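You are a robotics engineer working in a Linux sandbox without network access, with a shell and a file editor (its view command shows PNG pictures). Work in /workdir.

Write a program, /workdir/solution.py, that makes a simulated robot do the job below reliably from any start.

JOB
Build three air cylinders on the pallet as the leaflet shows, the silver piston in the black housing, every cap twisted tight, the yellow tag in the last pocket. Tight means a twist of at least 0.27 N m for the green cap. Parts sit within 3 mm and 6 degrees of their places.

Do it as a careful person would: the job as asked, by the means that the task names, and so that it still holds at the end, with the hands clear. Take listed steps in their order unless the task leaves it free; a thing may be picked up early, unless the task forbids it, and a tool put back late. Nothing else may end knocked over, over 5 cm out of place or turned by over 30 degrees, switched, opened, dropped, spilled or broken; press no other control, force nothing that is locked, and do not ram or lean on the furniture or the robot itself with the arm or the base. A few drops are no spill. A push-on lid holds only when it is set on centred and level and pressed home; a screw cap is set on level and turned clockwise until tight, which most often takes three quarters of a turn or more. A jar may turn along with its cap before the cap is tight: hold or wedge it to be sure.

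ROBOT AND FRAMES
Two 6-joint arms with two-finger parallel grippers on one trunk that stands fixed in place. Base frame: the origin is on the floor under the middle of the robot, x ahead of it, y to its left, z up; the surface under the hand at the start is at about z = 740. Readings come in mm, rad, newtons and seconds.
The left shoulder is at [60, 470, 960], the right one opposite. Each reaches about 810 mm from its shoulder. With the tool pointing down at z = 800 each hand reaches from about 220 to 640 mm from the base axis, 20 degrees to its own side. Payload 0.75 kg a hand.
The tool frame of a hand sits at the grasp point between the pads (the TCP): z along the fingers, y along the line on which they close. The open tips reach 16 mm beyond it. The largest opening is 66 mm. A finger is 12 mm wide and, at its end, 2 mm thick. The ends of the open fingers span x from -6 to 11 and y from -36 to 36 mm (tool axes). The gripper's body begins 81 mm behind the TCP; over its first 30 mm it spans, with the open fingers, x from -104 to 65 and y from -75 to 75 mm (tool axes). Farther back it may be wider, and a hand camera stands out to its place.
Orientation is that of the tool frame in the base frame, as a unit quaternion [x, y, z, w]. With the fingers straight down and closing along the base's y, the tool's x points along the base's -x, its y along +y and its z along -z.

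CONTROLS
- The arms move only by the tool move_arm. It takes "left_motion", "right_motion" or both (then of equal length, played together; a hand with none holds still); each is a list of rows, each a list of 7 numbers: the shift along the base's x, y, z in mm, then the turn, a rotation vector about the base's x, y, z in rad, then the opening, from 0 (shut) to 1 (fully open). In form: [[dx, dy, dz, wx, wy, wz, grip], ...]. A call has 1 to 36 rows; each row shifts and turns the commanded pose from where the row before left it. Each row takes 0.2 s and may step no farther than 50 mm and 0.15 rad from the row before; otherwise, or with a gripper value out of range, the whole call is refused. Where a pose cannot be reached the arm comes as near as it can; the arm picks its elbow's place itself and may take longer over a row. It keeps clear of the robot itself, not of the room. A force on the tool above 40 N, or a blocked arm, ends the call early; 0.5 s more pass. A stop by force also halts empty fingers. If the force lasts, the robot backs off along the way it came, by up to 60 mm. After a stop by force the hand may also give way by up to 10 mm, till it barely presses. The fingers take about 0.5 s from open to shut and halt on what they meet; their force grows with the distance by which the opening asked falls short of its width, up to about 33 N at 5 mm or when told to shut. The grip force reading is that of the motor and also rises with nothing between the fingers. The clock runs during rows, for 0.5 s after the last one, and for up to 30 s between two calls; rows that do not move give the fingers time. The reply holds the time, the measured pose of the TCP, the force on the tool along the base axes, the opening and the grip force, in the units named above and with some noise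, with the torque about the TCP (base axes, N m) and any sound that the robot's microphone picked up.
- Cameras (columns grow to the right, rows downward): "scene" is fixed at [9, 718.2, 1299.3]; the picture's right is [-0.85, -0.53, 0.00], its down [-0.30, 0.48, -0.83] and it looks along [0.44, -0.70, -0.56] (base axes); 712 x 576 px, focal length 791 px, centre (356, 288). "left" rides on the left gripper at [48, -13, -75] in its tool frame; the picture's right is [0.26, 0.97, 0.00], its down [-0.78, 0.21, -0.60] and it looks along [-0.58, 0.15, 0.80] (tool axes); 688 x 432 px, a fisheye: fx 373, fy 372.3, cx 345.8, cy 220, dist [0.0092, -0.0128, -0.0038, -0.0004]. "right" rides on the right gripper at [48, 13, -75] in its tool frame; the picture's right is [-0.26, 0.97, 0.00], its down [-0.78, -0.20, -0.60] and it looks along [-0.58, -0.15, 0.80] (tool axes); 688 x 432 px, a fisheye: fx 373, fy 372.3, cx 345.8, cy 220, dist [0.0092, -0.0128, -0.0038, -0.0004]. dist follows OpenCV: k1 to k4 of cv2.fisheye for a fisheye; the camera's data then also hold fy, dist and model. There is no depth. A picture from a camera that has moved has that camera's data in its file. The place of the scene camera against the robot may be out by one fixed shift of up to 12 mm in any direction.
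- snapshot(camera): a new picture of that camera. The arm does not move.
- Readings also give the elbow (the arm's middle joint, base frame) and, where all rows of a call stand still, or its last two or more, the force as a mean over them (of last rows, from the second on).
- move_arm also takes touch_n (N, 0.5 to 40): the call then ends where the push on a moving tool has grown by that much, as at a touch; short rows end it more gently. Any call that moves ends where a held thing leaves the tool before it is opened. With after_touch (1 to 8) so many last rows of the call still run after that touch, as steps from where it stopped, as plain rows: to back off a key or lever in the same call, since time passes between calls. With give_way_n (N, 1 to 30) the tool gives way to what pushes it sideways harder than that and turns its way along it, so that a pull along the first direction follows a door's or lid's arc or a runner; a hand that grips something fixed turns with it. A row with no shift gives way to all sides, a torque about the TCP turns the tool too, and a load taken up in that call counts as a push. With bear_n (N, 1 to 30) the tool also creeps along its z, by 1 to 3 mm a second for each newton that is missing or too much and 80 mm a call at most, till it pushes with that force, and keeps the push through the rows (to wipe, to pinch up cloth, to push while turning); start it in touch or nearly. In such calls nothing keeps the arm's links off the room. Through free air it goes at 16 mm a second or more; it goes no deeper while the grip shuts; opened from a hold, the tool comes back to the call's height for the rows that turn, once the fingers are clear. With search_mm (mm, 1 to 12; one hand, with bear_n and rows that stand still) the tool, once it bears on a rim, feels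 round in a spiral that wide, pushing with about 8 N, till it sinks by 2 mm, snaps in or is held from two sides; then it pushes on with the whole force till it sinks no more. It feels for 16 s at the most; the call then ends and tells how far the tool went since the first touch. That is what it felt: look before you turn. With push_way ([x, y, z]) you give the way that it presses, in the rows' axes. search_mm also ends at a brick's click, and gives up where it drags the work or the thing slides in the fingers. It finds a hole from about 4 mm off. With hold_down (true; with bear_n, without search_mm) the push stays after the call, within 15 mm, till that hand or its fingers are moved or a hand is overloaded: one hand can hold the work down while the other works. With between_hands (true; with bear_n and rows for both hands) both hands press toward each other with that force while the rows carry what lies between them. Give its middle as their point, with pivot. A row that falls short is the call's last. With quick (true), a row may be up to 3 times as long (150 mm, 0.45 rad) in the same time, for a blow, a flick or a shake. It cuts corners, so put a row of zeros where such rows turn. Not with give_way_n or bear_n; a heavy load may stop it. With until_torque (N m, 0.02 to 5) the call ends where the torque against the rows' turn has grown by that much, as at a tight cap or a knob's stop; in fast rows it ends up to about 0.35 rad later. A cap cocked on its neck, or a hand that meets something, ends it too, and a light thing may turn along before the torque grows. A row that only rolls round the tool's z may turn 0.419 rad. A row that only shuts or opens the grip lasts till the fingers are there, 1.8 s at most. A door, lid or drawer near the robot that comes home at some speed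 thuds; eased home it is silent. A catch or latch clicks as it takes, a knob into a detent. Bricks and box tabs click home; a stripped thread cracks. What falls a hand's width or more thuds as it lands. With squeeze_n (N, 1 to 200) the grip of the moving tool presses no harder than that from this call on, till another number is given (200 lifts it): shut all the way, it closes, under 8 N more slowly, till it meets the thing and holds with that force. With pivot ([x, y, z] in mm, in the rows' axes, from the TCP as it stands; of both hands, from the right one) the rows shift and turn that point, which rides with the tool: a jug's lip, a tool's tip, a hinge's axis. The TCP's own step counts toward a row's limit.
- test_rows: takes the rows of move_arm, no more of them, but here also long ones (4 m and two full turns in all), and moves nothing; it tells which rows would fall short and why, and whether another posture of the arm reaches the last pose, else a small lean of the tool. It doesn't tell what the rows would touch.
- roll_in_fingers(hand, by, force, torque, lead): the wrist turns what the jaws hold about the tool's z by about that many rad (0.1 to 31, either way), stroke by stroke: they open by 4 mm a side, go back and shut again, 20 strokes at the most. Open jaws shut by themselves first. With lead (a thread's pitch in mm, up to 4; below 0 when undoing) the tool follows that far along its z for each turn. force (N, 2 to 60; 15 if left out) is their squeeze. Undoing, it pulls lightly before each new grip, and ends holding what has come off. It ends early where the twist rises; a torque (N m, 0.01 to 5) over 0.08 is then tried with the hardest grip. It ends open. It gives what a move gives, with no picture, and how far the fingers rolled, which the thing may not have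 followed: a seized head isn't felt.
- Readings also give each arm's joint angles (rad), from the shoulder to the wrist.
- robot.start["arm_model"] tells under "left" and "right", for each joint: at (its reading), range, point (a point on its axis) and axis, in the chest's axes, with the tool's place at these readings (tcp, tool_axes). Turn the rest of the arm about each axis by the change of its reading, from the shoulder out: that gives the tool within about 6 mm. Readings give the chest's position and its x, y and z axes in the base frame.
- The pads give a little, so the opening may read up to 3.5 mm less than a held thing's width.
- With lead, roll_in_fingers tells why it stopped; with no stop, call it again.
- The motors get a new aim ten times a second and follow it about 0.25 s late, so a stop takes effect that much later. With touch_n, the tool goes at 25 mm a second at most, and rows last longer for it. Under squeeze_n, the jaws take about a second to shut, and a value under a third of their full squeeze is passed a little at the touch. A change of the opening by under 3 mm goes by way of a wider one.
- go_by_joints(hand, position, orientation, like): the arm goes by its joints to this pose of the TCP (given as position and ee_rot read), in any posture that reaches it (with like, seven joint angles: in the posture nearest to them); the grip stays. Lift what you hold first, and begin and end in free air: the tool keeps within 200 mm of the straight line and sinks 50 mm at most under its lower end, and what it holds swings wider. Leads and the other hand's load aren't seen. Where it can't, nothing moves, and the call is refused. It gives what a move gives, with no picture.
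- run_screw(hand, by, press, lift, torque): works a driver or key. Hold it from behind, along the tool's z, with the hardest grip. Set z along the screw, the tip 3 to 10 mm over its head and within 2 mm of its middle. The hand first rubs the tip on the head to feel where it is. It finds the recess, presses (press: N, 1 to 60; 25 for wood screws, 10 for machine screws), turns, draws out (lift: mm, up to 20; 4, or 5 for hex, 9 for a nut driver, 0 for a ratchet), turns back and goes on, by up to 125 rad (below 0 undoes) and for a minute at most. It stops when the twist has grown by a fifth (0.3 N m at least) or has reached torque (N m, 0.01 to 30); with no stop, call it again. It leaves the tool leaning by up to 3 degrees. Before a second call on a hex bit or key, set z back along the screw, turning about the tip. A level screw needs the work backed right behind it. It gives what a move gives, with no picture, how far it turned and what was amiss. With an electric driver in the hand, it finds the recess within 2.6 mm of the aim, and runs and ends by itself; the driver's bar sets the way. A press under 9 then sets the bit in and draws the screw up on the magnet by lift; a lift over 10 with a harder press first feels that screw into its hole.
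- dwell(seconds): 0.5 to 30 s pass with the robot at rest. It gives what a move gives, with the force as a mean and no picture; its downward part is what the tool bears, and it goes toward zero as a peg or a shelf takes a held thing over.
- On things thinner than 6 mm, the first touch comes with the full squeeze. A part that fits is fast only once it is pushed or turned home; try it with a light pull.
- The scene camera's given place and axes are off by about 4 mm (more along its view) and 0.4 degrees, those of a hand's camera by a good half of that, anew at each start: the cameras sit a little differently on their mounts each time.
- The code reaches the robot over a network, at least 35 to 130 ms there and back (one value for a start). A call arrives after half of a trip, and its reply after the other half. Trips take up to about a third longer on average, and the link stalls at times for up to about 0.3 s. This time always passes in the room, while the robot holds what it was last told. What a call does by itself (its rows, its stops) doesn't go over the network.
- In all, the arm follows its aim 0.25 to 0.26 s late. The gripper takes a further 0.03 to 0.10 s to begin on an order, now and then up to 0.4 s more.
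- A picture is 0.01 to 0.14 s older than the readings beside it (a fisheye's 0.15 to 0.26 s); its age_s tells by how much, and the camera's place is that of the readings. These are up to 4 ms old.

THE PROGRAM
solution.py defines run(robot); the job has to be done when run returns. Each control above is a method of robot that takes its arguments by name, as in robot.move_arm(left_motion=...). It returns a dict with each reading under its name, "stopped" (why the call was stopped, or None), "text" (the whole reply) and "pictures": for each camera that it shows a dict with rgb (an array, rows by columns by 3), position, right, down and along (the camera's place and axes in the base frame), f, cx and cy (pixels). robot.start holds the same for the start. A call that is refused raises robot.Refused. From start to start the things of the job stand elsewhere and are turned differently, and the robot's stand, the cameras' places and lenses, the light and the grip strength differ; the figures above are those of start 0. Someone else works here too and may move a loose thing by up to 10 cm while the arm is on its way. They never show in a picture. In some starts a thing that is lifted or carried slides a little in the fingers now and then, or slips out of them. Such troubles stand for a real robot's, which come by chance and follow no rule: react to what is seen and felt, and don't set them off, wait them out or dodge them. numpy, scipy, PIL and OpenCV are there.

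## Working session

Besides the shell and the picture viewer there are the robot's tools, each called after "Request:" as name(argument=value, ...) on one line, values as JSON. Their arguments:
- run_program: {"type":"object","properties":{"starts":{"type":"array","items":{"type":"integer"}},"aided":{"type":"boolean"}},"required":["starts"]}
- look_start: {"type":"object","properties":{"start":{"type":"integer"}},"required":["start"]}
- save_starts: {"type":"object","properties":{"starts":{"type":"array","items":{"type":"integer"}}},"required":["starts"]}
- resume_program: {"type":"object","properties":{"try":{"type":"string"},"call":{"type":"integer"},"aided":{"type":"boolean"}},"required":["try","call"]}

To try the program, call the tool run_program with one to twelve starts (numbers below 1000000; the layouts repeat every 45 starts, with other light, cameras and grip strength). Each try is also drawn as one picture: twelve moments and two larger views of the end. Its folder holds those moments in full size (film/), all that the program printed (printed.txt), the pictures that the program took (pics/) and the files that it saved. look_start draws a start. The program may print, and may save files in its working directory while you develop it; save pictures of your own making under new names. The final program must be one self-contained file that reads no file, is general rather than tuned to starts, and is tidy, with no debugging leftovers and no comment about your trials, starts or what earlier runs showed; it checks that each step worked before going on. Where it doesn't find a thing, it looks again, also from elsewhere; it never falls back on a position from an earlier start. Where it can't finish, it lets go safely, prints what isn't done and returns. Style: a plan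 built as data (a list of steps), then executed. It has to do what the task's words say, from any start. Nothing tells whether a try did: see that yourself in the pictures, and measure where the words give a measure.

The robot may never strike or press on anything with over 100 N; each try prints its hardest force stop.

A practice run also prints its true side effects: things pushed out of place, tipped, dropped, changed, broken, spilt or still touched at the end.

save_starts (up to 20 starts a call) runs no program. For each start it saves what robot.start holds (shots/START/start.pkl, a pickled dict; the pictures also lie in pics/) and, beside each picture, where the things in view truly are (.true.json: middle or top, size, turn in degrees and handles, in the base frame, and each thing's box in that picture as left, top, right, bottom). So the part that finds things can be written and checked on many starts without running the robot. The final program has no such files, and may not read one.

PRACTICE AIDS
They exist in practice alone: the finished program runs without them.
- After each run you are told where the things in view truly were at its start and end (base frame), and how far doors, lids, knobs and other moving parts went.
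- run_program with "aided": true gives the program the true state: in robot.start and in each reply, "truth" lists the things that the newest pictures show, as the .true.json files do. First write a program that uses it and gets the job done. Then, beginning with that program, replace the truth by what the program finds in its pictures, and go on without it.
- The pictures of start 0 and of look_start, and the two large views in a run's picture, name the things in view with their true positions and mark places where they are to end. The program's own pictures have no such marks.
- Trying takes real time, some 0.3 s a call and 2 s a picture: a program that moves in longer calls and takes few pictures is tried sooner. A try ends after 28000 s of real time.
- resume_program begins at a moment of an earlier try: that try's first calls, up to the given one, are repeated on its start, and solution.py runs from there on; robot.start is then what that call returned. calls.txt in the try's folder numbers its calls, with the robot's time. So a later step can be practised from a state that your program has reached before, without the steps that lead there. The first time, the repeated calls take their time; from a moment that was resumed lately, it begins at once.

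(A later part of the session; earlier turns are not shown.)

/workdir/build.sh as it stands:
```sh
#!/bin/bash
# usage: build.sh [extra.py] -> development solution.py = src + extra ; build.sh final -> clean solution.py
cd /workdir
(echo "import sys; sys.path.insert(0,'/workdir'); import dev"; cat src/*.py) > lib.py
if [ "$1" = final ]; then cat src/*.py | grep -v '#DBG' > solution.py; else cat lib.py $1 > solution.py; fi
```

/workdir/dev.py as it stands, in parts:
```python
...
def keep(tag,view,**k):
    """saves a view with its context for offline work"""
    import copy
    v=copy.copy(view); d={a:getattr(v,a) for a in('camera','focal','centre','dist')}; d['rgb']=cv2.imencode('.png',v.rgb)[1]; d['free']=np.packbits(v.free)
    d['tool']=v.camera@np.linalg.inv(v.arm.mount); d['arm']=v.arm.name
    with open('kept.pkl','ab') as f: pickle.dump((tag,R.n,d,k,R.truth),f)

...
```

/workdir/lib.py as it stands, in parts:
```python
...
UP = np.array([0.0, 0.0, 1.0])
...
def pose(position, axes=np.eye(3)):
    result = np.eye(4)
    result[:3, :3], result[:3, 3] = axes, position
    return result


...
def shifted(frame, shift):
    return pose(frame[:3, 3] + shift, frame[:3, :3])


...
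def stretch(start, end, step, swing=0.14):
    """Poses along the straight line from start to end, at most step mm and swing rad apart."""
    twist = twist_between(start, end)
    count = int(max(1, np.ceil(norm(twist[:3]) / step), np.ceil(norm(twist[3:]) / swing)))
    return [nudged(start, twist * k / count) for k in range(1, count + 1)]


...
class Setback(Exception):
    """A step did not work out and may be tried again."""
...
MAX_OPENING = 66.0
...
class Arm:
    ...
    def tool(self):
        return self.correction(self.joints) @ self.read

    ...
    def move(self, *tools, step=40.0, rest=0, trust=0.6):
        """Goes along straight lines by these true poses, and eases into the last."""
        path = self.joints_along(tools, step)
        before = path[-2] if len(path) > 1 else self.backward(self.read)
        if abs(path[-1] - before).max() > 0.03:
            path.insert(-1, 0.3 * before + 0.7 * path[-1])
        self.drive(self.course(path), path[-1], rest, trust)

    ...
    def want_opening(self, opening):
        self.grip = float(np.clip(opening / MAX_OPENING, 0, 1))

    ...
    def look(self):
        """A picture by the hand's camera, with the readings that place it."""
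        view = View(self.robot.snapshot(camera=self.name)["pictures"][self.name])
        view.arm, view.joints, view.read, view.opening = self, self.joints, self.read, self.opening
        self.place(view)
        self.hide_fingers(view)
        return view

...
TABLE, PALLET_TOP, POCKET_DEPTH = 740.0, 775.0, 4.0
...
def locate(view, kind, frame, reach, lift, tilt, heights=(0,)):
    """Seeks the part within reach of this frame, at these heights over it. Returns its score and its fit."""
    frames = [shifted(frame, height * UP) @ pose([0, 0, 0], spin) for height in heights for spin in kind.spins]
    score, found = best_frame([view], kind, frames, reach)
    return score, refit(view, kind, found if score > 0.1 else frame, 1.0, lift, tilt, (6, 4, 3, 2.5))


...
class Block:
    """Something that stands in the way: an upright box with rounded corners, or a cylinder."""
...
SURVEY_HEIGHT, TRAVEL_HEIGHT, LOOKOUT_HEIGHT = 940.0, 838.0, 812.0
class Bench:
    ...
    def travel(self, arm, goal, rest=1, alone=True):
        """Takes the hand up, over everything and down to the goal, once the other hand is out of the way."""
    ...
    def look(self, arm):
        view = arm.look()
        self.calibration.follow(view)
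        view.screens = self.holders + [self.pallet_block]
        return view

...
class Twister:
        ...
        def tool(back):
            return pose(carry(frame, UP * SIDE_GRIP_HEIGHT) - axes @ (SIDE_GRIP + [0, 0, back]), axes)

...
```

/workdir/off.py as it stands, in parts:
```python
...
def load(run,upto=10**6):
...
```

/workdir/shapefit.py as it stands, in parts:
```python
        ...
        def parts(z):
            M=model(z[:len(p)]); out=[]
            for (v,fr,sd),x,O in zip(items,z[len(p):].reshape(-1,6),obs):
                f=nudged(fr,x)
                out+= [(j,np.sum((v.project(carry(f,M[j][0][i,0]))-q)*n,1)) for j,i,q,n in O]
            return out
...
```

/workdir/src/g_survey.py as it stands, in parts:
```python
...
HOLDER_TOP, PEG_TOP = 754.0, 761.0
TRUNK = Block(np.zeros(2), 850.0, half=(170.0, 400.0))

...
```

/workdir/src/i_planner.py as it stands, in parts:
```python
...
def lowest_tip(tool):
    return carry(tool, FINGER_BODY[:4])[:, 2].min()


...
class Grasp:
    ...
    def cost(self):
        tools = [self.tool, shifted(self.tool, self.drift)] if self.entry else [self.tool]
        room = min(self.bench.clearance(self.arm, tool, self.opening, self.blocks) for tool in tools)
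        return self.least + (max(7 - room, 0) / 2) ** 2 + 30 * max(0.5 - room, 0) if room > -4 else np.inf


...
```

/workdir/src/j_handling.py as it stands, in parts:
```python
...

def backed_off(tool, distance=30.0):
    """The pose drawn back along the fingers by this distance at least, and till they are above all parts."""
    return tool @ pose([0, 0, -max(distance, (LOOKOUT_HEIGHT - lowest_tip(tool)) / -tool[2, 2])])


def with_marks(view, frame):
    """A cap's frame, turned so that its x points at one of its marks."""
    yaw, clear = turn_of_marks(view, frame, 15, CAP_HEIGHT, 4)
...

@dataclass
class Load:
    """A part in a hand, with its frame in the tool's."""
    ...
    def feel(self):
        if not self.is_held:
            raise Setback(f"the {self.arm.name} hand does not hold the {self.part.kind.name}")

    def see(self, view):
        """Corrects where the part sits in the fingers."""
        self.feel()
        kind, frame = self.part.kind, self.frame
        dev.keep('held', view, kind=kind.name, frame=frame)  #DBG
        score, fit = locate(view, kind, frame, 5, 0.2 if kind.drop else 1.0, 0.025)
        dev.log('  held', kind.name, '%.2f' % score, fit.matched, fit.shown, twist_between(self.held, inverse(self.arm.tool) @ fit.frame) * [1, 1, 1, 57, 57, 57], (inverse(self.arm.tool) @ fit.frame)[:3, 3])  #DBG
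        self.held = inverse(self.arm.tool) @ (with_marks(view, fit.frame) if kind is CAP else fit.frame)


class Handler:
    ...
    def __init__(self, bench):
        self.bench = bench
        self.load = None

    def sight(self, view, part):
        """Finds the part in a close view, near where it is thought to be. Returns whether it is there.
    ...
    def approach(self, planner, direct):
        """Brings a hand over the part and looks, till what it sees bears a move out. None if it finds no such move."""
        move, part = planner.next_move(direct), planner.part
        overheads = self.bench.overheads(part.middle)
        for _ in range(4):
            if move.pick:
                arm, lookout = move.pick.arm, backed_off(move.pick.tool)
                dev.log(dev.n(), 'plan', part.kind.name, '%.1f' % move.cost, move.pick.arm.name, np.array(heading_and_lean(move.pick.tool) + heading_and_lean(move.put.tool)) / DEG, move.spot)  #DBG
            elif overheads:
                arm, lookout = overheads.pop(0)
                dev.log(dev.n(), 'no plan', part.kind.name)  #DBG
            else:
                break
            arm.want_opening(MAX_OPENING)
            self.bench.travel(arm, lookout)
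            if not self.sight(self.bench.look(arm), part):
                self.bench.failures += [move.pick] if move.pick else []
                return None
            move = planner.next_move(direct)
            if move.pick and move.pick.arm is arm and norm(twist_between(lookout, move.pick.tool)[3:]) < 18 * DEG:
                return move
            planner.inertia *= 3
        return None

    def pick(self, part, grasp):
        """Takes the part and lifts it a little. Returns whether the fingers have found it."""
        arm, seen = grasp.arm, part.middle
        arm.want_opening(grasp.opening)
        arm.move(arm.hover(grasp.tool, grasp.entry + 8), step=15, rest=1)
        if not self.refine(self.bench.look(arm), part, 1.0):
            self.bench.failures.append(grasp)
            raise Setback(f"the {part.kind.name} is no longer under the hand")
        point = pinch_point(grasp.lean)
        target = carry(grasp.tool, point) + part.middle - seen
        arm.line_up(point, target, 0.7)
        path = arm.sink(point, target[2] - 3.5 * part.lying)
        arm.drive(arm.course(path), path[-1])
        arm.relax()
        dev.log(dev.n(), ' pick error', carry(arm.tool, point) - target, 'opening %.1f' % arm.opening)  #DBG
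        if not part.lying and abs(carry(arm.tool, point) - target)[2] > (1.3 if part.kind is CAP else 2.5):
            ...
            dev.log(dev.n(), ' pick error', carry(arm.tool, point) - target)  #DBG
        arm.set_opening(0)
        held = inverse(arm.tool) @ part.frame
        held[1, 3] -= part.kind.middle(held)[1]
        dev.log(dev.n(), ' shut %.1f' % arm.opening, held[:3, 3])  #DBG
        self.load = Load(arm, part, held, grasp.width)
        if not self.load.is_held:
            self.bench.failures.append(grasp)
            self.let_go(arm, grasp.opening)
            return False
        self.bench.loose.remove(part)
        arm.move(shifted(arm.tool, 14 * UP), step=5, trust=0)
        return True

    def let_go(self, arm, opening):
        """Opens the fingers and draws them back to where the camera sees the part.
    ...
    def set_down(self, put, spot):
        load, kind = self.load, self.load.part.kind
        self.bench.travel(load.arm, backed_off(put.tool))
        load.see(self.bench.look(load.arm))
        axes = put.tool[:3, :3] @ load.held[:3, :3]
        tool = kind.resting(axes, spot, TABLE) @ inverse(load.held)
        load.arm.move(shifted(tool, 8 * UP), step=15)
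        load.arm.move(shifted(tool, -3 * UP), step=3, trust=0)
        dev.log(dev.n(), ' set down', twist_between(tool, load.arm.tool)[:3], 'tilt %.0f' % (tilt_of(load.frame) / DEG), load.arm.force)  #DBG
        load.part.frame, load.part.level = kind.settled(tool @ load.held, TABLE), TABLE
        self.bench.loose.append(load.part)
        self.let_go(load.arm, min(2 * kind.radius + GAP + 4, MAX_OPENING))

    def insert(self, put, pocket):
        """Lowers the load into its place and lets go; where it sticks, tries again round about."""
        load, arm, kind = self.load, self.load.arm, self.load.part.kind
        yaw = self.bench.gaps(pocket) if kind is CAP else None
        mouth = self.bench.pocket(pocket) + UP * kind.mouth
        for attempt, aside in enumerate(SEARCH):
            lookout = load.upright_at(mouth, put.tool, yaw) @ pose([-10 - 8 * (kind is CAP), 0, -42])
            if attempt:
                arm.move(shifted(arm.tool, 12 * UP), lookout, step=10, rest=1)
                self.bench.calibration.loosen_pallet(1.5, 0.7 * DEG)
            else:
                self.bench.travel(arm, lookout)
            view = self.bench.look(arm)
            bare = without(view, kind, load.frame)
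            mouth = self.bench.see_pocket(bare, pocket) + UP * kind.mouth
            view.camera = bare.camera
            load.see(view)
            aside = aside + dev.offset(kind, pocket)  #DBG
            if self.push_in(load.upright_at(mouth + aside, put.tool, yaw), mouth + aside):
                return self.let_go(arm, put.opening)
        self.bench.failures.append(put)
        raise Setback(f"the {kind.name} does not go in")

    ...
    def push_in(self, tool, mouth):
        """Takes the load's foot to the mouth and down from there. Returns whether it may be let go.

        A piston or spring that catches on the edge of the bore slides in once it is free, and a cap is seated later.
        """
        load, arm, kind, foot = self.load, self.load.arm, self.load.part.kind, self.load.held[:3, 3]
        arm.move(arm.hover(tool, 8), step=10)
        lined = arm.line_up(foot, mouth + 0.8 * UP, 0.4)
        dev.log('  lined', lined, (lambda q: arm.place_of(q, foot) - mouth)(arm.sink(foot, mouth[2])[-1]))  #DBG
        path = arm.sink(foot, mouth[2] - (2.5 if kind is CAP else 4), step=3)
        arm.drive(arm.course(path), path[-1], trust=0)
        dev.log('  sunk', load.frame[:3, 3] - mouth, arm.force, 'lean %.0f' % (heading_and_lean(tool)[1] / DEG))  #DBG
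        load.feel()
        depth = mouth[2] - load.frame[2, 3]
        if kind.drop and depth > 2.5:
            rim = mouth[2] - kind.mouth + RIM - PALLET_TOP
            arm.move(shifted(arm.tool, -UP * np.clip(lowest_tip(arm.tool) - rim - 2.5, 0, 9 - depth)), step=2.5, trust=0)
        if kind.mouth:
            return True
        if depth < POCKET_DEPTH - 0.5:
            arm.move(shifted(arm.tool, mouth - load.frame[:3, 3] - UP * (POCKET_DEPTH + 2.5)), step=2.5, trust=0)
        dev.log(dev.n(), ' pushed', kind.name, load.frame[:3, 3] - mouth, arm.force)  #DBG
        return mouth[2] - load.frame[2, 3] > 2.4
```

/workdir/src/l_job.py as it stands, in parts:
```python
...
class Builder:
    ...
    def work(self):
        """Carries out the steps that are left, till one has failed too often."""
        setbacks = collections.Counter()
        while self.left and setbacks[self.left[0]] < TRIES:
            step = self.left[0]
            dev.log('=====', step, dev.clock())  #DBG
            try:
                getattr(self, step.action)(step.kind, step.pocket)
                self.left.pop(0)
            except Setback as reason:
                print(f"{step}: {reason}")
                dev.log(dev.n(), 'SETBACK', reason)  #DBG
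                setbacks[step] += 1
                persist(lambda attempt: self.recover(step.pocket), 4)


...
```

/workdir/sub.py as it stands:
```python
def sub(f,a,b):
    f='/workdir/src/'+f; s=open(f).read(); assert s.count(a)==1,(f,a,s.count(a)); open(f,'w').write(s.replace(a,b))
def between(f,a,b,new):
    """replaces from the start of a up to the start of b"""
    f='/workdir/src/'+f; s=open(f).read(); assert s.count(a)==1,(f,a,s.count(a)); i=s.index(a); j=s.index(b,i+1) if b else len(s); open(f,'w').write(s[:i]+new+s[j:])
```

```bash
cd /workdir && cat > e.py <<'E'
from sub import *
sub('g_survey.py','TRUNK = Block(np.zeros(2), 850.0, half=(170.0, 400.0))','TRUNK = Block(np.zeros(2), 836.0, half=(181.0, 400.0))')
sub('j_handling.py','''def backed_off(tool, distance=30.0):
    """The pose drawn back along the fingers by this distance at least, and till they are above all parts."""
    return tool @ pose([0, 0, -max(distance, (LOOKOUT_HEIGHT - lowest_tip(tool)) / -tool[2, 2])])


''','')
sub('i_planner.py','''@dataclass
class Grasp:''','''def backed_off(tool, distance=30.0):
    """The pose drawn back along the fingers by this distance at least, and till they are above all parts."""
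    return tool @ pose([0, 0, -max(distance, (LOOKOUT_HEIGHT - lowest_tip(tool)) / -tool[2, 2])])


@dataclass
class Grasp:''')
sub('i_planner.py','''        tools = [self.tool, shifted(self.tool, self.drift)] if self.entry else [self.tool]
''','''        tools = [self.tool, shifted(self.tool, self.drift)] if self.entry else [self.tool]
        if self.tool[0, 2] > 0.1:
            tools += stretch(self.tool, backed_off(self.tool), 40)
''')
sub('j_handling.py','''        """Corrects where the part sits in the fingers."""
        self.feel()
        kind, frame = self.part.kind, self.frame
        dev.keep('held', view, kind=kind.name, frame=frame)  #DBG
        score, fit = locate(view, kind, frame, 5, 0.2 if kind.drop else 1.0, 0.025)
        dev.log('  held', kind.name, '%.2f' % score, fit.matched''','''        """Corrects where the part sits in the fingers. It has slid down in them if it then fits the view far better."""
        self.feel()
        kind, frame = self.part.kind, self.frame
        dev.keep('held', view, kind=kind.name, frame=frame)  #DBG
        lift, margin = (0.2, 0.2) if kind.drop else (1.0, 0.1)
        fits = [locate(view, kind, shifted(frame, -slide * UP), 5, lift, 0.025)[1] for slide in (0, 3, 6, 9, 12)
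                if slide < kind.grip_depth + 2]
        fit = max(fits, key=lambda fit: fit.share + margin * (fit is fits[0]))
        dev.log('  held' if fit is fits[0] else '  SLID', kind.name, fit.matched''')
sub('j_handling.py','''        if depth < POCKET_DEPTH - 0.5:''','''        if -2 < depth < POCKET_DEPTH - 0.5:''')
E
python e.py; ./build.sh; (timeout 280 python t5.py "range(0,45,2)" > v/t5_new_a.txt & timeout 280 python t5.py "range(1,45,2)" > v/t5_new_b.txt; wait); for x in old new; do cat v/t5_${x}_?.txt | sort -n | sed 's/ [0-9]*s / /' > v/t5_$x.txt; done; diff v/t5_old.txt v/t5_new.txt | cut -c1-250
```

```text
28c28
< 27 relays 1 spring 16+4 r 50/50>30/50*
---
> 27 relays 1 spring 16+5 r 50/50>90/50*
45c45
< 44 relays 2 
---
> 44 relays 2 black piston(L) 9+3 l 90/-40>-120/50*
```

```bash
cd /workdir && cat > e.py <<'E'
from sub import *
f='j_handling.py'
sub(f,'''        self.bench = bench
        self.load = None
''','''        self.bench = bench
        self.load = self.tried = None  # what is held, and the grasp that was tried last
''')
sub(f,'''            arm.want_opening(MAX_OPENING)
            self.bench.travel(arm, lookout)
            if not self.sight(self.bench.look(arm), part):
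                self.bench.failures += [move.pick] if move.pick else []
                return None
''','''            self.tried = move.pick
            arm.want_opening(MAX_OPENING)
            self.bench.travel(arm, lookout)
            if not self.sight(self.bench.look(arm), part):
                return None
''')
sub(f,'''        arm, seen = grasp.arm, part.middle
''','''        self.tried, arm, seen = grasp, grasp.arm, part.middle
''')
sub(f,'''            self.bench.failures.append(grasp)
            raise Setback(f"the {part.kind.name} is no longer''','''            raise Setback(f"the {part.kind.name} is no longer''')
sub(f,'''            self.bench.failures.append(grasp)
            self.let_go(arm, grasp.opening)''','''            self.let_go(arm, grasp.opening)''')
sub(f,'''        load, kind = self.load, self.load.part.kind
        self.bench.travel(load.arm, backed_off(put.tool))''','''        self.tried, load, kind = put, self.load, self.load.part.kind
        self.bench.travel(load.arm, backed_off(put.tool))''')
sub(f,'''        load, arm, kind = self.load, self.load.arm, self.load.part.kind
        yaw =''','''        self.tried, load, arm, kind = put, self.load, self.load.arm, self.load.part.kind
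        yaw =''')
sub(f,'''        self.bench.failures.append(put)
''','')
sub('l_job.py','''                setbacks[step] += 1
''','''                setbacks[step] += 1
                self.bench.failures += [self.handler.tried] if self.handler.tried else []
''')
E
python e.py; ./build.sh; grep -n "failures" src/*.py; echo '["r43",[{}]]' > variants.json
```

```text
src/h_bench.py:21:        self.parked, self.tight, self.misses, self.failures = set(), set(), [], []
src/i_planner.py:53:        failures = sum(self.resembles(other) for other in self.bench.failures)
src/i_planner.py:54:        return strain + self.extra + (self.lean / (28 * DEG)) ** 2 + 4 * failures
src/l_job.py:136:                self.bench.failures += [self.handler.tried] if self.handler.tried else []
```

Request:
run_program(starts=[33,34,42,2,43,16,25,26,27,29,15,18], aided=true)

```text
start 33: the program ran to its end; ended at 977 s after 607 calls; force stops 0; side effects: none; picture: runs/043_start33/film.png
truly, at the start (base frame, mm): assembly pallet middle [409.0, -13.0, 757.0], turned -92.0 degrees; red housing middle [305.0, 10.0, 752.0], turned -90.0 degrees; black piston middle [551.0, -21.0, 750.0], turned -55.0 degrees; bronze spring middle [518.0, -79.0, 748.0], turned -21.0 degrees; black housing middle [237.0, -31.0, 752.0], turned -71.0 degrees; silver piston middle [314.0, -44.0, 750.0], turned -22.0 degrees; bronze spring middle [520.0, 23.0, 748.0], turned -172.0 degrees; silver housing middle [239.0, 63.0, 752.0], turned 26.0 degrees; black piston middle [288.0, -210.0, 750.0], turned -95.0 degrees; bronze spring middle [543.0, 149.0, 748.0], turned 45.0 degrees; yellow data tag middle [269.0, 183.0, 749.0], turned -93.0 degrees; green cap middle [340.0, 175.0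, 765.0], turned -75.0 degrees; green cap middle [409.0, 194.0, 765.0], turned -75.0 degrees; green cap middle [479.0, 213.0, 765.0], turned -75.0 degrees; cap holder middle [409.0, 194.0, 752.0], turned -75.0 degrees; piston holder middle [390.0, -145.0, 750.0], turned -90.0 degrees
truly, at the end (base frame, mm): assembly pallet middle [409.0, -13.0, 757.0], turned -91.0 degrees; red housing middle [446.0, 45.0, 783.0], turned -94.0 degrees; black piston middle [372.0, -72.0, 784.0], turned -12.0 degrees; black housing middle [443.0, -73.0, 783.0], turned 51.0 degrees; bronze spring middle [372.0, -70.0, 786.0], turned 151.0 degrees; silver housing middle [372.0, -72.0, 783.0], turned 130.0 degrees; black piston middle [446.0, 45.0, 784.0], turned 33.0 degrees; yellow data tag middle [376.0, 47.0, 780.0], turned -95.0 degrees; green cap middle [372.0, -72.0, 796.0], turned -112.0 degrees; green cap middle [443.0, -73.0, 796.0], turned -67.0 degrees; green cap middle [446.0, 45.0, 796.0], turned 147.0 degrees; red t-shirt middle [483.0, 368.0, 764.0]; cap holder middle [409.0, 195.0, 752.0], turned -75.0 degrees; piston holder middle [390.0, -145.0, 750.0], turned -90.0 degrees
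fit the yellow tag (front left pocket): the yellow tag is no longer under the hand
fit the yellow tag (front left pocket): no yellow tag could be taken where one had been seen

start 34: the program ran to its end; ended at 1853 s after 1061 calls; force stops 0; side effects: none; picture: runs/043_start34/film.png
truly, at the start (base frame, mm): assembly pallet middle [435.0, 25.0, 757.0], turned -96.0 degrees; red housing middle [277.0, -11.0, 752.0], turned -105.0 degrees; black piston middle [329.0, -163.0, 764.0], turned -74.0 degrees; bronze spring middle [506.0, -105.0, 748.0], turned 90.0 degrees; black housing middle [282.0, -76.0, 752.0], turned 90.0 degrees; silver piston middle [537.0, -8.0, 750.0], turned 161.0 degrees; bronze spring middle [558.0, -39.0, 748.0], turned -112.0 degrees; silver housing middle [307.0, 79.0, 752.0], turned 173.0 degrees; black piston middle [533.0, -226.0, 744.0], turned 160.0 degrees; bronze spring middle [547.0, 138.0, 748.0], turned 60.0 degrees; yellow data tag middle [239.0, 79.0, 749.0], turned -87.0 degrees; green cap middle [334.0, 174.0, 765.0], turned -82.0 degrees; green cap middle [405.0, 184.0, 765.0], turned -82.0 degrees; green cap middle [477.0, 194.0, 765.0], turned -82.0 degrees; cap holder middle [405.0, 184.0, 752.0], turned -82.0 degrees; piston holder middle [389.0, -153.0, 750.0], turned -93.0 degrees
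truly, at the end (base frame, mm): assembly pallet middle [435.0, 25.0, 757.0], turned -97.0 degrees; red housing middle [477.0, 79.0, 783.0], turned -110.0 degrees; black housing middle [295.0, 13.0, 752.0], turned 116.0 degrees; bronze spring middle [393.0, -28.0, 786.0], turned -49.0 degrees; silver housing middle [393.0, -30.0, 783.0], turned 172.0 degrees; black piston middle [392.0, -30.0, 784.0], turned 121.0 degrees; yellow data tag middle [239.0, 79.0, 749.0], turned -87.0 degrees; green cap middle [295.0, 13.0, 765.0], turned 117.0 degrees; green cap middle [477.0, 79.0, 796.0], turned -167.0 degrees; green cap middle [477.0, 194.0, 765.0], turned -82.0 degrees; red t-shirt middle [483.0, 368.0, 764.0]; cap holder middle [405.0, 184.0, 752.0], turned -82.0 degrees; piston holder middle [389.0, -153.0, 750.0], turned -93.0 degrees
the fingers slip on the cap before it is tight; trying again
the fingers slip on the cap before it is tight; trying again
the cap turns but does not take; trying again
the cap is not to be seen; trying again
the right hand does not hold the cylinder; trying again
the cap is not to be seen; trying again
the cap is not to be seen; trying again
the cap is not to be seen; trying again
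the cap is not to be seen; trying again
tighten the cylinder (back right pocket): the cap is not to be seen
tighten the cylinder (back right pocket): no cylinder could be taken where one had been seen
tighten the cylinder (back right pocket): no cylinder could be taken where one had been seen
tighten the cylinder (back right pocket): it has fallen apart
clear the green cap (back right pocket): no green cap could be taken where one had been seen
fit the black housing (back right pocket): no black housing could be taken where one had been seen
fit the black housing (back right pocket): no black housing could be taken where one had been seen
fit the black housing (back right pocket): no black housing could be taken where one had been seen
fit the black housing (back right pocket): no black housing could be taken where one had been seen
fit the black housing (back right pocket): no black housing could be taken where one had been seen
fit the black housing (back right pocket): no black housing could be taken where one had been seen
fit the black housing (back right pocket): no black housing could be taken where one had been seen
fit the black housing (back right pocket): no black housing could be taken where one had been seen
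not done: fit the black housing (back right pocket)
not done: refit the silver piston (back right pocket)
not done: refit the spring (back right pocket)
not done: fit the green cap (back right pocket)
not done: tighten the cylinder (back right pocket)
not done: fit the green cap (front right pocket)
not done: tighten the cylinder (front right pocket)
not done: fit the yellow tag (front left pocket)

start 42: the program ran to its end; ended at 1023 s after 660 calls; force stops 0; side effects: none; picture: runs/043_start42/film.png
truly, at the start (base frame, mm): assembly pallet middle [443.0, -74.0, 757.0], turned 85.0 degrees; red housing middle [427.0, 150.0, 752.0], turned -96.0 degrees; black piston middle [470.0, -234.0, 750.0], turned 166.0 degrees; bronze spring middle [563.0, -84.0, 748.0], turned 107.0 degrees; black housing middle [302.0, -187.0, 752.0], turned 132.0 degrees; silver piston middle [370.0, -308.0, 750.0], turned 33.0 degrees; bronze spring middle [401.0, -263.0, 762.0], turned 49.0 degrees; silver housing middle [560.0, 9.0, 752.0], turned -69.0 degrees; black piston middle [566.0, -190.0, 750.0], turned 117.0 degrees; bronze spring middle [558.0, -126.0, 748.0], turned 144.0 degrees; yellow data tag middle [245.0, -77.0, 749.0], turned -27.0 degrees; green cap middle [340.0, 66.0, 765.0], turned -89.0 degrees; green cap middle [412.0, 67.0, 765.0], turned -89.0 degrees; green cap middle [484.0, 67.0, 765.0], turned -89.0 degrees; cap holder middle [412.0, 67.0, 752.0], turned -89.0 degrees; piston holder middle [429.0, -274.0, 750.0], turned -89.0 degrees
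truly, at the end (base frame, mm): assembly pallet middle [443.0, -74.0, 757.0], turned 85.0 degrees; red housing middle [404.0, -130.0, 783.0], turned 161.0 degrees; black housing middle [414.0, -11.0, 783.0], turned 73.0 degrees; silver housing middle [483.0, -18.0, 783.0], turned -98.0 degrees; yellow data tag middle [474.0, -136.0, 780.0], turned -27.0 degrees; green cap middle [404.0, -130.0, 796.0], turned -80.0 degrees; green cap middle [483.0, -18.0, 796.0], turned 5.0 degrees; green cap middle [414.0, -11.0, 796.0], turned -167.0 degrees; piston holder middle [429.0, -274.0, 750.0], turned -89.0 degrees; red t-shirt middle [483.0, 268.0, 764.0]; cap holder middle [412.0, 67.0, 752.0], turned -89.0 degrees
the cap turns but does not take; trying again

start 2: the program ran to its end; ended at 1236 s after 747 calls; force stops 0; side effects: none; picture: runs/043_start2/film.png
truly, at the start (base frame, mm): assembly pallet middle [425.0, 19.0, 757.0], turned -18.0 degrees; red housing middle [264.0, 2.0, 752.0], turned -120.0 degrees; black piston middle [277.0, -186.0, 750.0], turned 125.0 degrees; bronze spring middle [305.0, -137.0, 762.0], turned -84.0 degrees; black housing middle [243.0, -71.0, 752.0], turned -82.0 degrees; silver piston middle [324.0, -106.0, 750.0], turned 20.0 degrees; bronze spring middle [457.0, -198.0, 748.0], turned -18.0 degrees; silver housing middle [409.0, 240.0, 752.0], turned 172.0 degrees; black piston middle [266.0, 108.0, 750.0], turned -23.0 degrees; bronze spring middle [273.0, 69.0, 748.0], turned 26.0 degrees; yellow data tag middle [204.0, 130.0, 749.0], turned -96.0 degrees; green cap middle [323.0, 158.0, 765.0], turned -91.0 degrees; green cap middle [395.0, 157.0, 765.0], turned -91.0 degrees; green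 cap middle [467.0, 155.0, 765.0], turned -91.0 degrees; piston holder middle [340.0, -145.0, 750.0], turned -90.0 degrees; cap holder middle [395.0, 157.0, 752.0], turned -91.0 degrees
truly, at the end (base frame, mm): assembly pallet middle [424.0, 19.0, 757.0], turned -18.0 degrees; red housing middle [378.0, 70.0, 783.0], turned -120.0 degrees; black housing middle [492.0, 35.0, 783.0], turned 8.0 degrees; silver housing middle [470.0, -32.0, 783.0], turned 83.0 degrees; black piston middle [378.0, 71.0, 784.0], turned -18.0 degrees; yellow data tag middle [357.0, 3.0, 780.0], turned -52.0 degrees; green cap middle [492.0, 35.0, 796.0], turned 129.0 degrees; green cap middle [470.0, -32.0, 796.0], turned 84.0 degrees; green cap middle [378.0, 70.0, 796.0], turned 120.0 degrees; red t-shirt middle [433.0, 368.0, 764.0]; piston holder middle [340.0, -145.0, 750.0], turned -90.0 degrees; cap holder middle [395.0, 157.0, 752.0], turned -91.0 degrees; white breadboard middle [510.0, -673.0, 746.0], turned -90.0 degrees
fit the green cap (back left pocket): the left arm was stopped: stopped in row 6 (left hand): the held thing left the tool; the commanded pose is now the measured one
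fit the green cap (front right pocket): no green cap could be taken where one had been seen
fit the green cap (front right pocket): the green cap is no longer under the hand
fit the green cap (front right pocket): no green cap could be taken where one had been seen
fit the green cap (front right pocket): no green cap could be taken where one had been seen
fit the green cap (front right pocket): no green cap could be taken where one had been seen

start 43: the program ran to its end; ended at 1144 s after 668 calls; force stops 0; side effects: none; picture: runs/043_start43/film.png
truly, at the start (base frame, mm): assembly pallet middle [427.0, 10.0, 757.0], turned -88.0 degrees; red housing middle [321.0, -11.0, 752.0], turned -93.0 degrees; black piston middle [404.0, -205.0, 750.0], turned 105.0 degrees; bronze spring middle [561.0, 10.0, 748.0], turned 153.0 degrees; black housing middle [237.0, 9.0, 752.0], turned -120.0 degrees; silver piston middle [463.0, -86.0, 746.0], turned 134.0 degrees; bronze spring middle [425.0, -176.0, 747.0], turned -2.0 degrees; silver housing middle [261.0, 133.0, 752.0], turned -115.0 degrees; black piston middle [520.0, -73.0, 750.0], turned -146.0 degrees; bronze spring middle [556.0, -189.0, 748.0], turned 7.0 degrees; yellow data tag middle [278.0, 198.0, 749.0], turned -89.0 degrees; green cap middle [398.0, 144.0, 765.0], turned -88.0 degrees; green cap middle [470.0, 146.0, 765.0], turned -88.0 degrees; green cap middle [542.0, 149.0, 765.0], turned -88.0 degrees; piston holder middle [362.0, -130.0, 750.0], turned -90.0 degrees; cap holder middle [470.0, 146.0, 752.0], turned -88.0 degrees
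truly, at the end (base frame, mm): assembly pallet middle [427.0, 11.0, 757.0], turned -88.0 degrees; red housing middle [460.0, 71.0, 783.0], turned -63.0 degrees; silver housing middle [394.0, -50.0, 783.0], turned -10.0 degrees; yellow data tag middle [389.0, 68.0, 780.0], turned -89.0 degrees; green cap middle [464.0, -47.0, 796.0], turned -56.0 degrees; green cap middle [460.0, 71.0, 796.0], turned 57.0 degrees; green cap middle [394.0, -50.0, 796.0], turned 110.0 degrees; red t-shirt middle [483.0, 368.0, 764.0]; piston holder middle [362.0, -130.0, 750.0], turned -90.0 degrees; cap holder middle [469.0, 147.0, 752.0], turned -89.0 degrees

start 16: the program ran to its end; ended at 1294 s after 879 calls; force stops 0; side effects: none; picture: runs/043_start16/film.png
truly, at the start (base frame, mm): assembly pallet middle [390.0, 157.0, 757.0], turned -93.0 degrees; red housing middle [521.0, 188.0, 752.0], turned -70.0 degrees; black piston middle [287.0, 47.0, 750.0], turned -149.0 degrees; bronze spring middle [240.0, -55.0, 747.0], turned 2.0 degrees; black housing middle [270.0, 137.0, 752.0], turned 112.0 degrees; silver piston middle [492.0, 71.0, 750.0], turned 172.0 degrees; bronze spring middle [334.0, -45.0, 748.0], turned -81.0 degrees; silver housing middle [228.0, 208.0, 752.0], turned 160.0 degrees; black piston middle [274.0, -30.0, 750.0], turned 12.0 degrees; bronze spring middle [511.0, -49.0, 748.0], turned -127.0 degrees; yellow data tag middle [288.0, 386.0, 749.0], turned 77.0 degrees; green cap middle [280.0, 299.0, 765.0], turned -85.0 degrees; green cap middle [351.0, 305.0, 765.0], turned -85.0 degrees; green cap middle [423.0, 311.0, 765.0], turned -85.0 degrees; piston holder middle [340.0, 5.0, 750.0], turned -90.0 degrees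; cap holder middle [351.0, 305.0, 752.0], turned -85.0 degrees
truly, at the end (base frame, mm): assembly pallet middle [390.0, 156.0, 757.0], turned -93.0 degrees; red housing middle [428.0, 213.0, 783.0], turned -51.0 degrees; black housing middle [423.0, 95.0, 783.0], turned 112.0 degrees; silver housing middle [352.0, 100.0, 783.0], turned 154.0 degrees; yellow data tag middle [359.0, 217.0, 780.0], turned 91.0 degrees; green cap middle [423.0, 95.0, 796.0], turned -31.0 degrees; green cap middle [352.0, 100.0, 796.0], turned 138.0 degrees; green cap middle [428.0, 213.0, 796.0], turned -116.0 degrees; cap holder middle [351.0, 305.0, 752.0], turned -85.0 degrees; red t-shirt middle [433.0, 518.0, 764.0]; white breadboard middle [510.0, -523.0, 746.0], turned -90.0 degrees
the right hand does not make out the housing; trying again
the right hand does not make out the housing; trying again
tighten the cylinder (back right pocket): the right hand does not make out the housing
tighten the cylinder (back right pocket): no cylinder could be taken where one had been seen
tighten the cylinder (back right pocket): it has fallen apart
the cap turns but does not take; trying again
the cap turns but does not take; trying again

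start 25: the program ran to its end; ended at 1240 s after 770 calls; force stops 0; side effects: none; picture: runs/043_start25/film.png
truly, at the start (base frame, mm): assembly pallet middle [484.0, 63.0, 757.0], turned 88.0 degrees; red housing middle [358.0, 60.0, 752.0], turned 7.0 degrees; black piston middle [360.0, -139.0, 747.0], turned 49.0 degrees; bronze spring middle [574.0, 200.0, 748.0], turned 38.0 degrees; black housing middle [284.0, 229.0, 752.0], turned 114.0 degrees; silver piston middle [342.0, 158.0, 750.0], turned -138.0 degrees; bronze spring middle [344.0, -151.0, 748.0], turned -94.0 degrees; silver housing middle [242.0, 11.0, 752.0], turned -88.0 degrees; black piston middle [333.0, 118.0, 750.0], turned 179.0 degrees; bronze spring middle [537.0, -70.0, 748.0], turned -141.0 degrees; yellow data tag middle [234.0, 166.0, 749.0], turned -96.0 degrees; green cap middle [373.0, 236.0, 765.0], turned -94.0 degrees; green cap middle [445.0, 231.0, 765.0], turned -94.0 degrees; green cap middle [517.0, 225.0, 765.0], turned -94.0 degrees; cap holder middle [445.0, 231.0, 752.0], turned -94.0 degrees; piston holder middle [377.0, -83.0, 750.0], turned -96.0 degrees
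truly, at the end (base frame, mm): assembly pallet middle [484.0, 63.0, 757.0], turned 88.0 degrees; red housing middle [447.0, 4.0, 783.0], turned 7.0 degrees; bronze spring middle [450.0, 3.0, 786.0], turned -56.0 degrees; black housing middle [451.0, 124.0, 783.0], turned 115.0 degrees; silver housing middle [521.0, 121.0, 783.0], turned 18.0 degrees; black piston middle [448.0, 4.0, 784.0], turned -162.0 degrees; yellow data tag middle [516.0, 3.0, 780.0], turned 11.0 degrees; green cap middle [451.0, 124.0, 796.0], turned 95.0 degrees; green cap middle [521.0, 121.0, 796.0], turned 138.0 degrees; green cap middle [447.0, 4.0, 796.0], turned -112.0 degrees; red t-shirt middle [483.0, 418.0, 764.0]; cap holder middle [445.0, 231.0, 752.0], turned -94.0 degrees; piston holder middle [377.0, -83.0, 750.0], turned -96.0 degrees; white breadboard middle [560.0, -623.0, 746.0], turned -90.0 degrees
fit the silver piston (back right pocket): the silver piston is no longer under the hand
fit the silver piston (back right pocket): no silver piston could be taken where one had been seen
the cap turns but does not take; trying again

start 26: the program ran to its end; ended at 1046 s after 655 calls; force stops 0; side effects: none; picture: runs/043_start26/film.png
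truly, at the start (base frame, mm): assembly pallet middle [467.0, 70.0, 757.0], turned 81.0 degrees; red housing middle [415.0, 303.0, 752.0], turned -165.0 degrees; black piston middle [386.0, -149.0, 750.0], turned -133.0 degrees; bronze spring middle [532.0, -157.0, 748.0], turned -99.0 degrees; black housing middle [614.0, -3.0, 752.0], turned -142.0 degrees; silver piston middle [367.0, 96.0, 750.0], turned 113.0 degrees; bronze spring middle [374.0, -50.0, 748.0], turned 38.0 degrees; silver housing middle [304.0, 117.0, 752.0], turned -73.0 degrees; black piston middle [487.0, -132.0, 750.0], turned -37.0 degrees; bronze spring middle [578.0, 84.0, 748.0], turned -107.0 degrees; yellow data tag middle [286.0, 215.0, 749.0], turned -63.0 degrees; green cap middle [454.0, 215.0, 765.0], turned -84.0 degrees; green cap middle [526.0, 222.0, 765.0], turned -84.0 degrees; green cap middle [597.0, 229.0, 765.0], turned -84.0 degrees; cap holder middle [526.0, 222.0, 752.0], turned -84.0 degrees; piston holder middle [440.0, -95.0, 750.0], turned -90.0 degrees
truly, at the end (base frame, mm): assembly pallet middle [465.0, 71.0, 757.0], turned 81.0 degrees; red housing middle [422.0, 17.0, 783.0], turned 31.0 degrees; black piston middle [422.0, 17.0, 784.0], turned 42.0 degrees; bronze spring middle [421.0, 16.0, 786.0], turned -69.0 degrees; black housing middle [439.0, 135.0, 783.0], turned -72.0 degrees; silver housing middle [508.0, 125.0, 783.0], turned 33.0 degrees; black piston middle [508.0, 125.0, 784.0], turned 8.0 degrees; bronze spring middle [509.0, 125.0, 786.0], turned -107.0 degrees; yellow data tag middle [490.0, 8.0, 780.0], turned -154.0 degrees; green cap middle [439.0, 135.0, 796.0], turned -68.0 degrees; green cap middle [422.0, 17.0, 796.0],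 turned -103.0 degrees; green cap middle [508.0, 125.0, 796.0], turned 153.0 degrees; red t-shirt middle [533.0, 418.0, 764.0]; cap holder middle [525.0, 222.0, 752.0], turned -85.0 degrees; piston holder middle [440.0, -95.0, 750.0], turned -90.0 degrees
fit the yellow tag (front left pocket): no yellow tag could be taken where one had been seen

start 27: the program ran to its end; ended at 929 s after 633 calls; force stops 0; side effects: none; picture: runs/043_start27/film.png
truly, at the start (base frame, mm): assembly pallet middle [499.0, 168.0, 757.0], turned -93.0 degrees; red housing middle [404.0, 396.0, 752.0], turned -103.0 degrees; black piston middle [341.0, -16.0, 750.0], turned 10.0 degrees; bronze spring middle [326.0, 22.0, 762.0], turned -4.0 degrees; black housing middle [292.0, 189.0, 752.0], turned -101.0 degrees; silver piston middle [549.0, 3.0, 764.0], turned 82.0 degrees; bronze spring middle [409.0, -39.0, 748.0], turned 27.0 degrees; silver housing middle [378.0, 159.0, 752.0], turned -105.0 degrees; black piston middle [610.0, 187.0, 750.0], turned -16.0 degrees; bronze spring middle [591.0, 43.0, 748.0], turned -112.0 degrees; yellow data tag middle [336.0, 250.0, 749.0], turned 172.0 degrees; green cap middle [414.0, 308.0, 765.0], turned -88.0 degrees; green cap middle [486.0, 311.0, 765.0], turned -88.0 degrees; green cap middle [558.0, 313.0, 765.0], turned -88.0 degrees; piston holder middle [433.0, 16.0, 750.0], turned -93.0 degrees; cap holder middle [486.0, 311.0, 752.0], turned -88.0 degrees
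truly, at the end (base frame, mm): assembly pallet middle [499.0, 168.0, 757.0], turned -93.0 degrees; red housing middle [538.0, 224.0, 783.0], turned -102.0 degrees; black piston middle [460.0, 110.0, 784.0], turned 12.0 degrees; black housing middle [531.0, 107.0, 783.0], turned 36.0 degrees; bronze spring middle [531.0, 107.0, 786.0], turned -1.0 degrees; silver housing middle [460.0, 111.0, 783.0], turned -90.0 degrees; bronze spring middle [459.0, 111.0, 786.0], turned -52.0 degrees; yellow data tag middle [468.0, 228.0, 780.0], turned 173.0 degrees; green cap middle [538.0, 224.0, 796.0], turned -103.0 degrees; green cap middle [460.0, 111.0, 796.0], turned -177.0 degrees; green cap middle [531.0, 107.0, 796.0], turned 125.0 degrees; cap holder middle [485.0, 311.0, 752.0], turned -88.0 degrees; red t-shirt middle [533.0, 518.0, 764.0]; white breadboard middle [610.0, -523.0, 746.0], turned -90.0 degrees
fit the black housing (back right pocket): the black housing is no longer under the hand
fit the black housing (back right pocket): no black housing could be taken where one had been seen

start 29: the program ran to its end; ended at 1120 s after 710 calls; force stops 0; side effects: none; picture: runs/043_start29/film.png
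truly, at the start (base frame, mm): assembly pallet middle [480.0, 110.0, 757.0], turned -90.0 degrees; red housing middle [322.0, 96.0, 752.0], turned -27.0 degrees; black piston middle [424.0, -85.0, 750.0], turned -54.0 degrees; bronze spring middle [569.0, -63.0, 762.0], turned -161.0 degrees; black housing middle [593.0, 38.0, 752.0], turned -14.0 degrees; silver piston middle [462.0, -89.0, 750.0], turned 100.0 degrees; bronze spring middle [599.0, -74.0, 748.0], turned 86.0 degrees; silver housing middle [300.0, 199.0, 752.0], turned -81.0 degrees; black piston middle [380.0, 166.0, 750.0], turned 44.0 degrees; bronze spring middle [541.0, -120.0, 747.0], turned 34.0 degrees; yellow data tag middle [589.0, 145.0, 749.0], turned -1.0 degrees; green cap middle [355.0, 305.0, 765.0], turned -94.0 degrees; green cap middle [427.0, 300.0, 765.0], turned -94.0 degrees; green cap middle [499.0, 295.0, 765.0], turned -94.0 degrees; cap holder middle [427.0, 300.0, 752.0], turned -94.0 degrees; white breadboard middle [610.0, -573.0, 746.0], turned -90.0 degrees
truly, at the end (base frame, mm): assembly pallet middle [479.0, 111.0, 757.0], turned -90.0 degrees; red housing middle [515.0, 170.0, 783.0], turned -28.0 degrees; black piston middle [443.0, 52.0, 784.0], turned -86.0 degrees; black housing middle [514.0, 51.0, 783.0], turned -1.0 degrees; silver housing middle [443.0, 52.0, 783.0], turned -6.0 degrees; bronze spring middle [443.0, 53.0, 786.0], turned 131.0 degrees; yellow data tag middle [443.0, 170.0, 780.0], turned 44.0 degrees; green cap middle [443.0, 52.0, 796.0], turned 99.0 degrees; green cap middle [515.0, 170.0, 796.0], turned 48.0 degrees; green cap middle [514.0, 51.0, 796.0], turned 122.0 degrees; cap holder middle [426.0, 300.0, 752.0], turned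 -94.0 degrees; red t-shirt middle [533.0, 468.0, 764.0]
the cap turns but does not take; trying again

start 15: the program ran to its end; ended at 977 s after 610 calls; force stops 0; side effects: none; picture: runs/043_start15/film.png
truly, at the start (base frame, mm): assembly pallet middle [479.0, 57.0, 757.0], turned -88.0 degrees; red housing middle [363.0, 74.0, 752.0], turned -109.0 degrees; black piston middle [516.0, -151.0, 750.0], turned -34.0 degrees; bronze spring middle [572.0, 114.0, 748.0], turned -144.0 degrees; black housing middle [343.0, -16.0, 752.0], turned -111.0 degrees; silver piston middle [468.0, -148.0, 750.0], turned -137.0 degrees; bronze spring middle [346.0, -161.0, 748.0], turned -42.0 degrees; silver housing middle [306.0, 145.0, 752.0], turned -105.0 degrees; black piston middle [610.0, -13.0, 750.0], turned -119.0 degrees; bronze spring middle [357.0, 148.0, 748.0], turned -94.0 degrees; yellow data tag middle [425.0, 313.0, 749.0], turned -97.0 degrees; green cap middle [444.0, 229.0, 765.0], turned -103.0 degrees; green cap middle [514.0, 213.0, 765.0], turned -103.0 degrees; green cap middle [584.0, 197.0, 765.0], turned -103.0 degrees; piston holder middle [440.0, -95.0, 750.0], turned -90.0 degrees; cap holder middle [514.0, 213.0, 752.0], turned -103.0 degrees
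truly, at the end (base frame, mm): assembly pallet middle [479.0, 58.0, 757.0], turned -89.0 degrees; red housing middle [512.0, 118.0, 783.0], turned -109.0 degrees; bronze spring middle [447.0, -5.0, 786.0], turned 51.0 degrees; black housing middle [516.0, -1.0, 783.0], turned -97.0 degrees; silver housing middle [446.0, -2.0, 783.0], turned 45.0 degrees; black piston middle [446.0, -3.0, 784.0], turned 78.0 degrees; yellow data tag middle [441.0, 117.0, 780.0], turned 77.0 degrees; green cap middle [446.0, -2.0, 796.0], turned -75.0 degrees; green cap middle [512.0, 118.0, 796.0], turned 130.0 degrees; green cap middle [516.0, -1.0, 796.0], turned 142.0 degrees; red t-shirt middle [533.0, 418.0, 764.0]; cap holder middle [514.0, 213.0, 752.0], turned -103.0 degrees; piston holder middle [440.0, -95.0, 750.0], turned -90.0 degrees

start 18: the program ran to its end; ended at 1518 s after 983 calls; force stops 0; side effects: none; picture: runs/043_start18/film.png
truly, at the start (base frame, mm): assembly pallet middle [430.0, -90.0, 757.0], turned -90.0 degrees; red housing middle [324.0, -71.0, 752.0], turned -172.0 degrees; black piston middle [245.0, -231.0, 764.0], turned -95.0 degrees; bronze spring middle [558.0, -282.0, 748.0], turned -38.0 degrees; black housing middle [267.0, -145.0, 752.0], turned -109.0 degrees; silver piston middle [279.0, -242.0, 764.0], turned 74.0 degrees; bronze spring middle [527.0, -15.0, 748.0], turned -152.0 degrees; silver housing middle [263.0, -16.0, 752.0], turned -90.0 degrees; black piston middle [519.0, -111.0, 750.0], turned -83.0 degrees; bronze spring middle [393.0, -314.0, 748.0], turned -150.0 degrees; yellow data tag middle [236.0, 83.0, 749.0], turned -114.0 degrees; green cap middle [362.0, 119.0, 765.0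], turned -103.0 degrees; green cap middle [432.0, 102.0, 765.0], turned -103.0 degrees; green cap middle [502.0, 85.0, 765.0], turned -103.0 degrees; cap holder middle [432.0, 102.0, 752.0], turned -103.0 degrees; piston holder middle [375.0, -241.0, 750.0], turned -95.0 degrees
truly, at the end (base frame, mm): assembly pallet middle [429.0, -90.0, 757.0], turned -90.0 degrees; red housing middle [464.0, -31.0, 783.0], turned 112.0 degrees; black housing middle [463.0, -150.0, 783.0], turned -111.0 degrees; silver housing middle [345.0, 399.0, 760.0], turned -99.0 degrees; yellow data tag middle [236.0, 83.0, 749.0], turned -114.0 degrees; green cap middle [464.0, -31.0, 796.0], turned 116.0 degrees; green cap middle [463.0, -150.0, 796.0], turned -111.0 degrees; piston holder middle [375.0, -241.0, 750.0], turned -95.0 degrees; red t-shirt middle [483.0, 268.0, 764.0]; cap holder middle [431.0, 102.0, 752.0], turned -104.0 degrees
fit the spring (front right pocket): no spring could be taken where one had been seen
the cap turns but does not take; trying again
the cap turns but does not take; trying again
the fingers slip on the cap before it is tight; trying again
the left hand does not hold the cylinder; trying again
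the left hand does not hold the cylinder; trying again
the left hand does not hold the cylinder; trying again
the left hand does not hold the cylinder; trying again
the left hand does not hold the cylinder; trying again
tighten the cylinder (front right pocket): the left hand does not hold the cylinder
tighten the cylinder (front right pocket): it has fallen apart
fit the silver housing (front right pocket): no silver housing could be taken where one had been seen
fit the silver housing (front right pocket): no silver housing could be taken where one had been seen
fit the silver housing (front right pocket): no silver housing could be taken where one had been seen
fit the silver housing (front right pocket): no silver housing could be taken where one had been seen
fit the silver housing (front right pocket): no silver housing could be taken where one had been seen
fit the silver housing (front right pocket): no silver housing could be taken where one had been seen
fit the silver housing (front right pocket): no silver housing could be taken where one had been seen
fit the silver housing (front right pocket): no silver housing could be taken where one had been seen
not done: fit the silver housing (front right pocket)
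not done: refit the black piston (front right pocket)
not done: refit the spring (front right pocket)
not done: fit the green cap (front right pocket)
not done: tighten the cylinder (front right pocket)
not done: fit the yellow tag (front left pocket)
```

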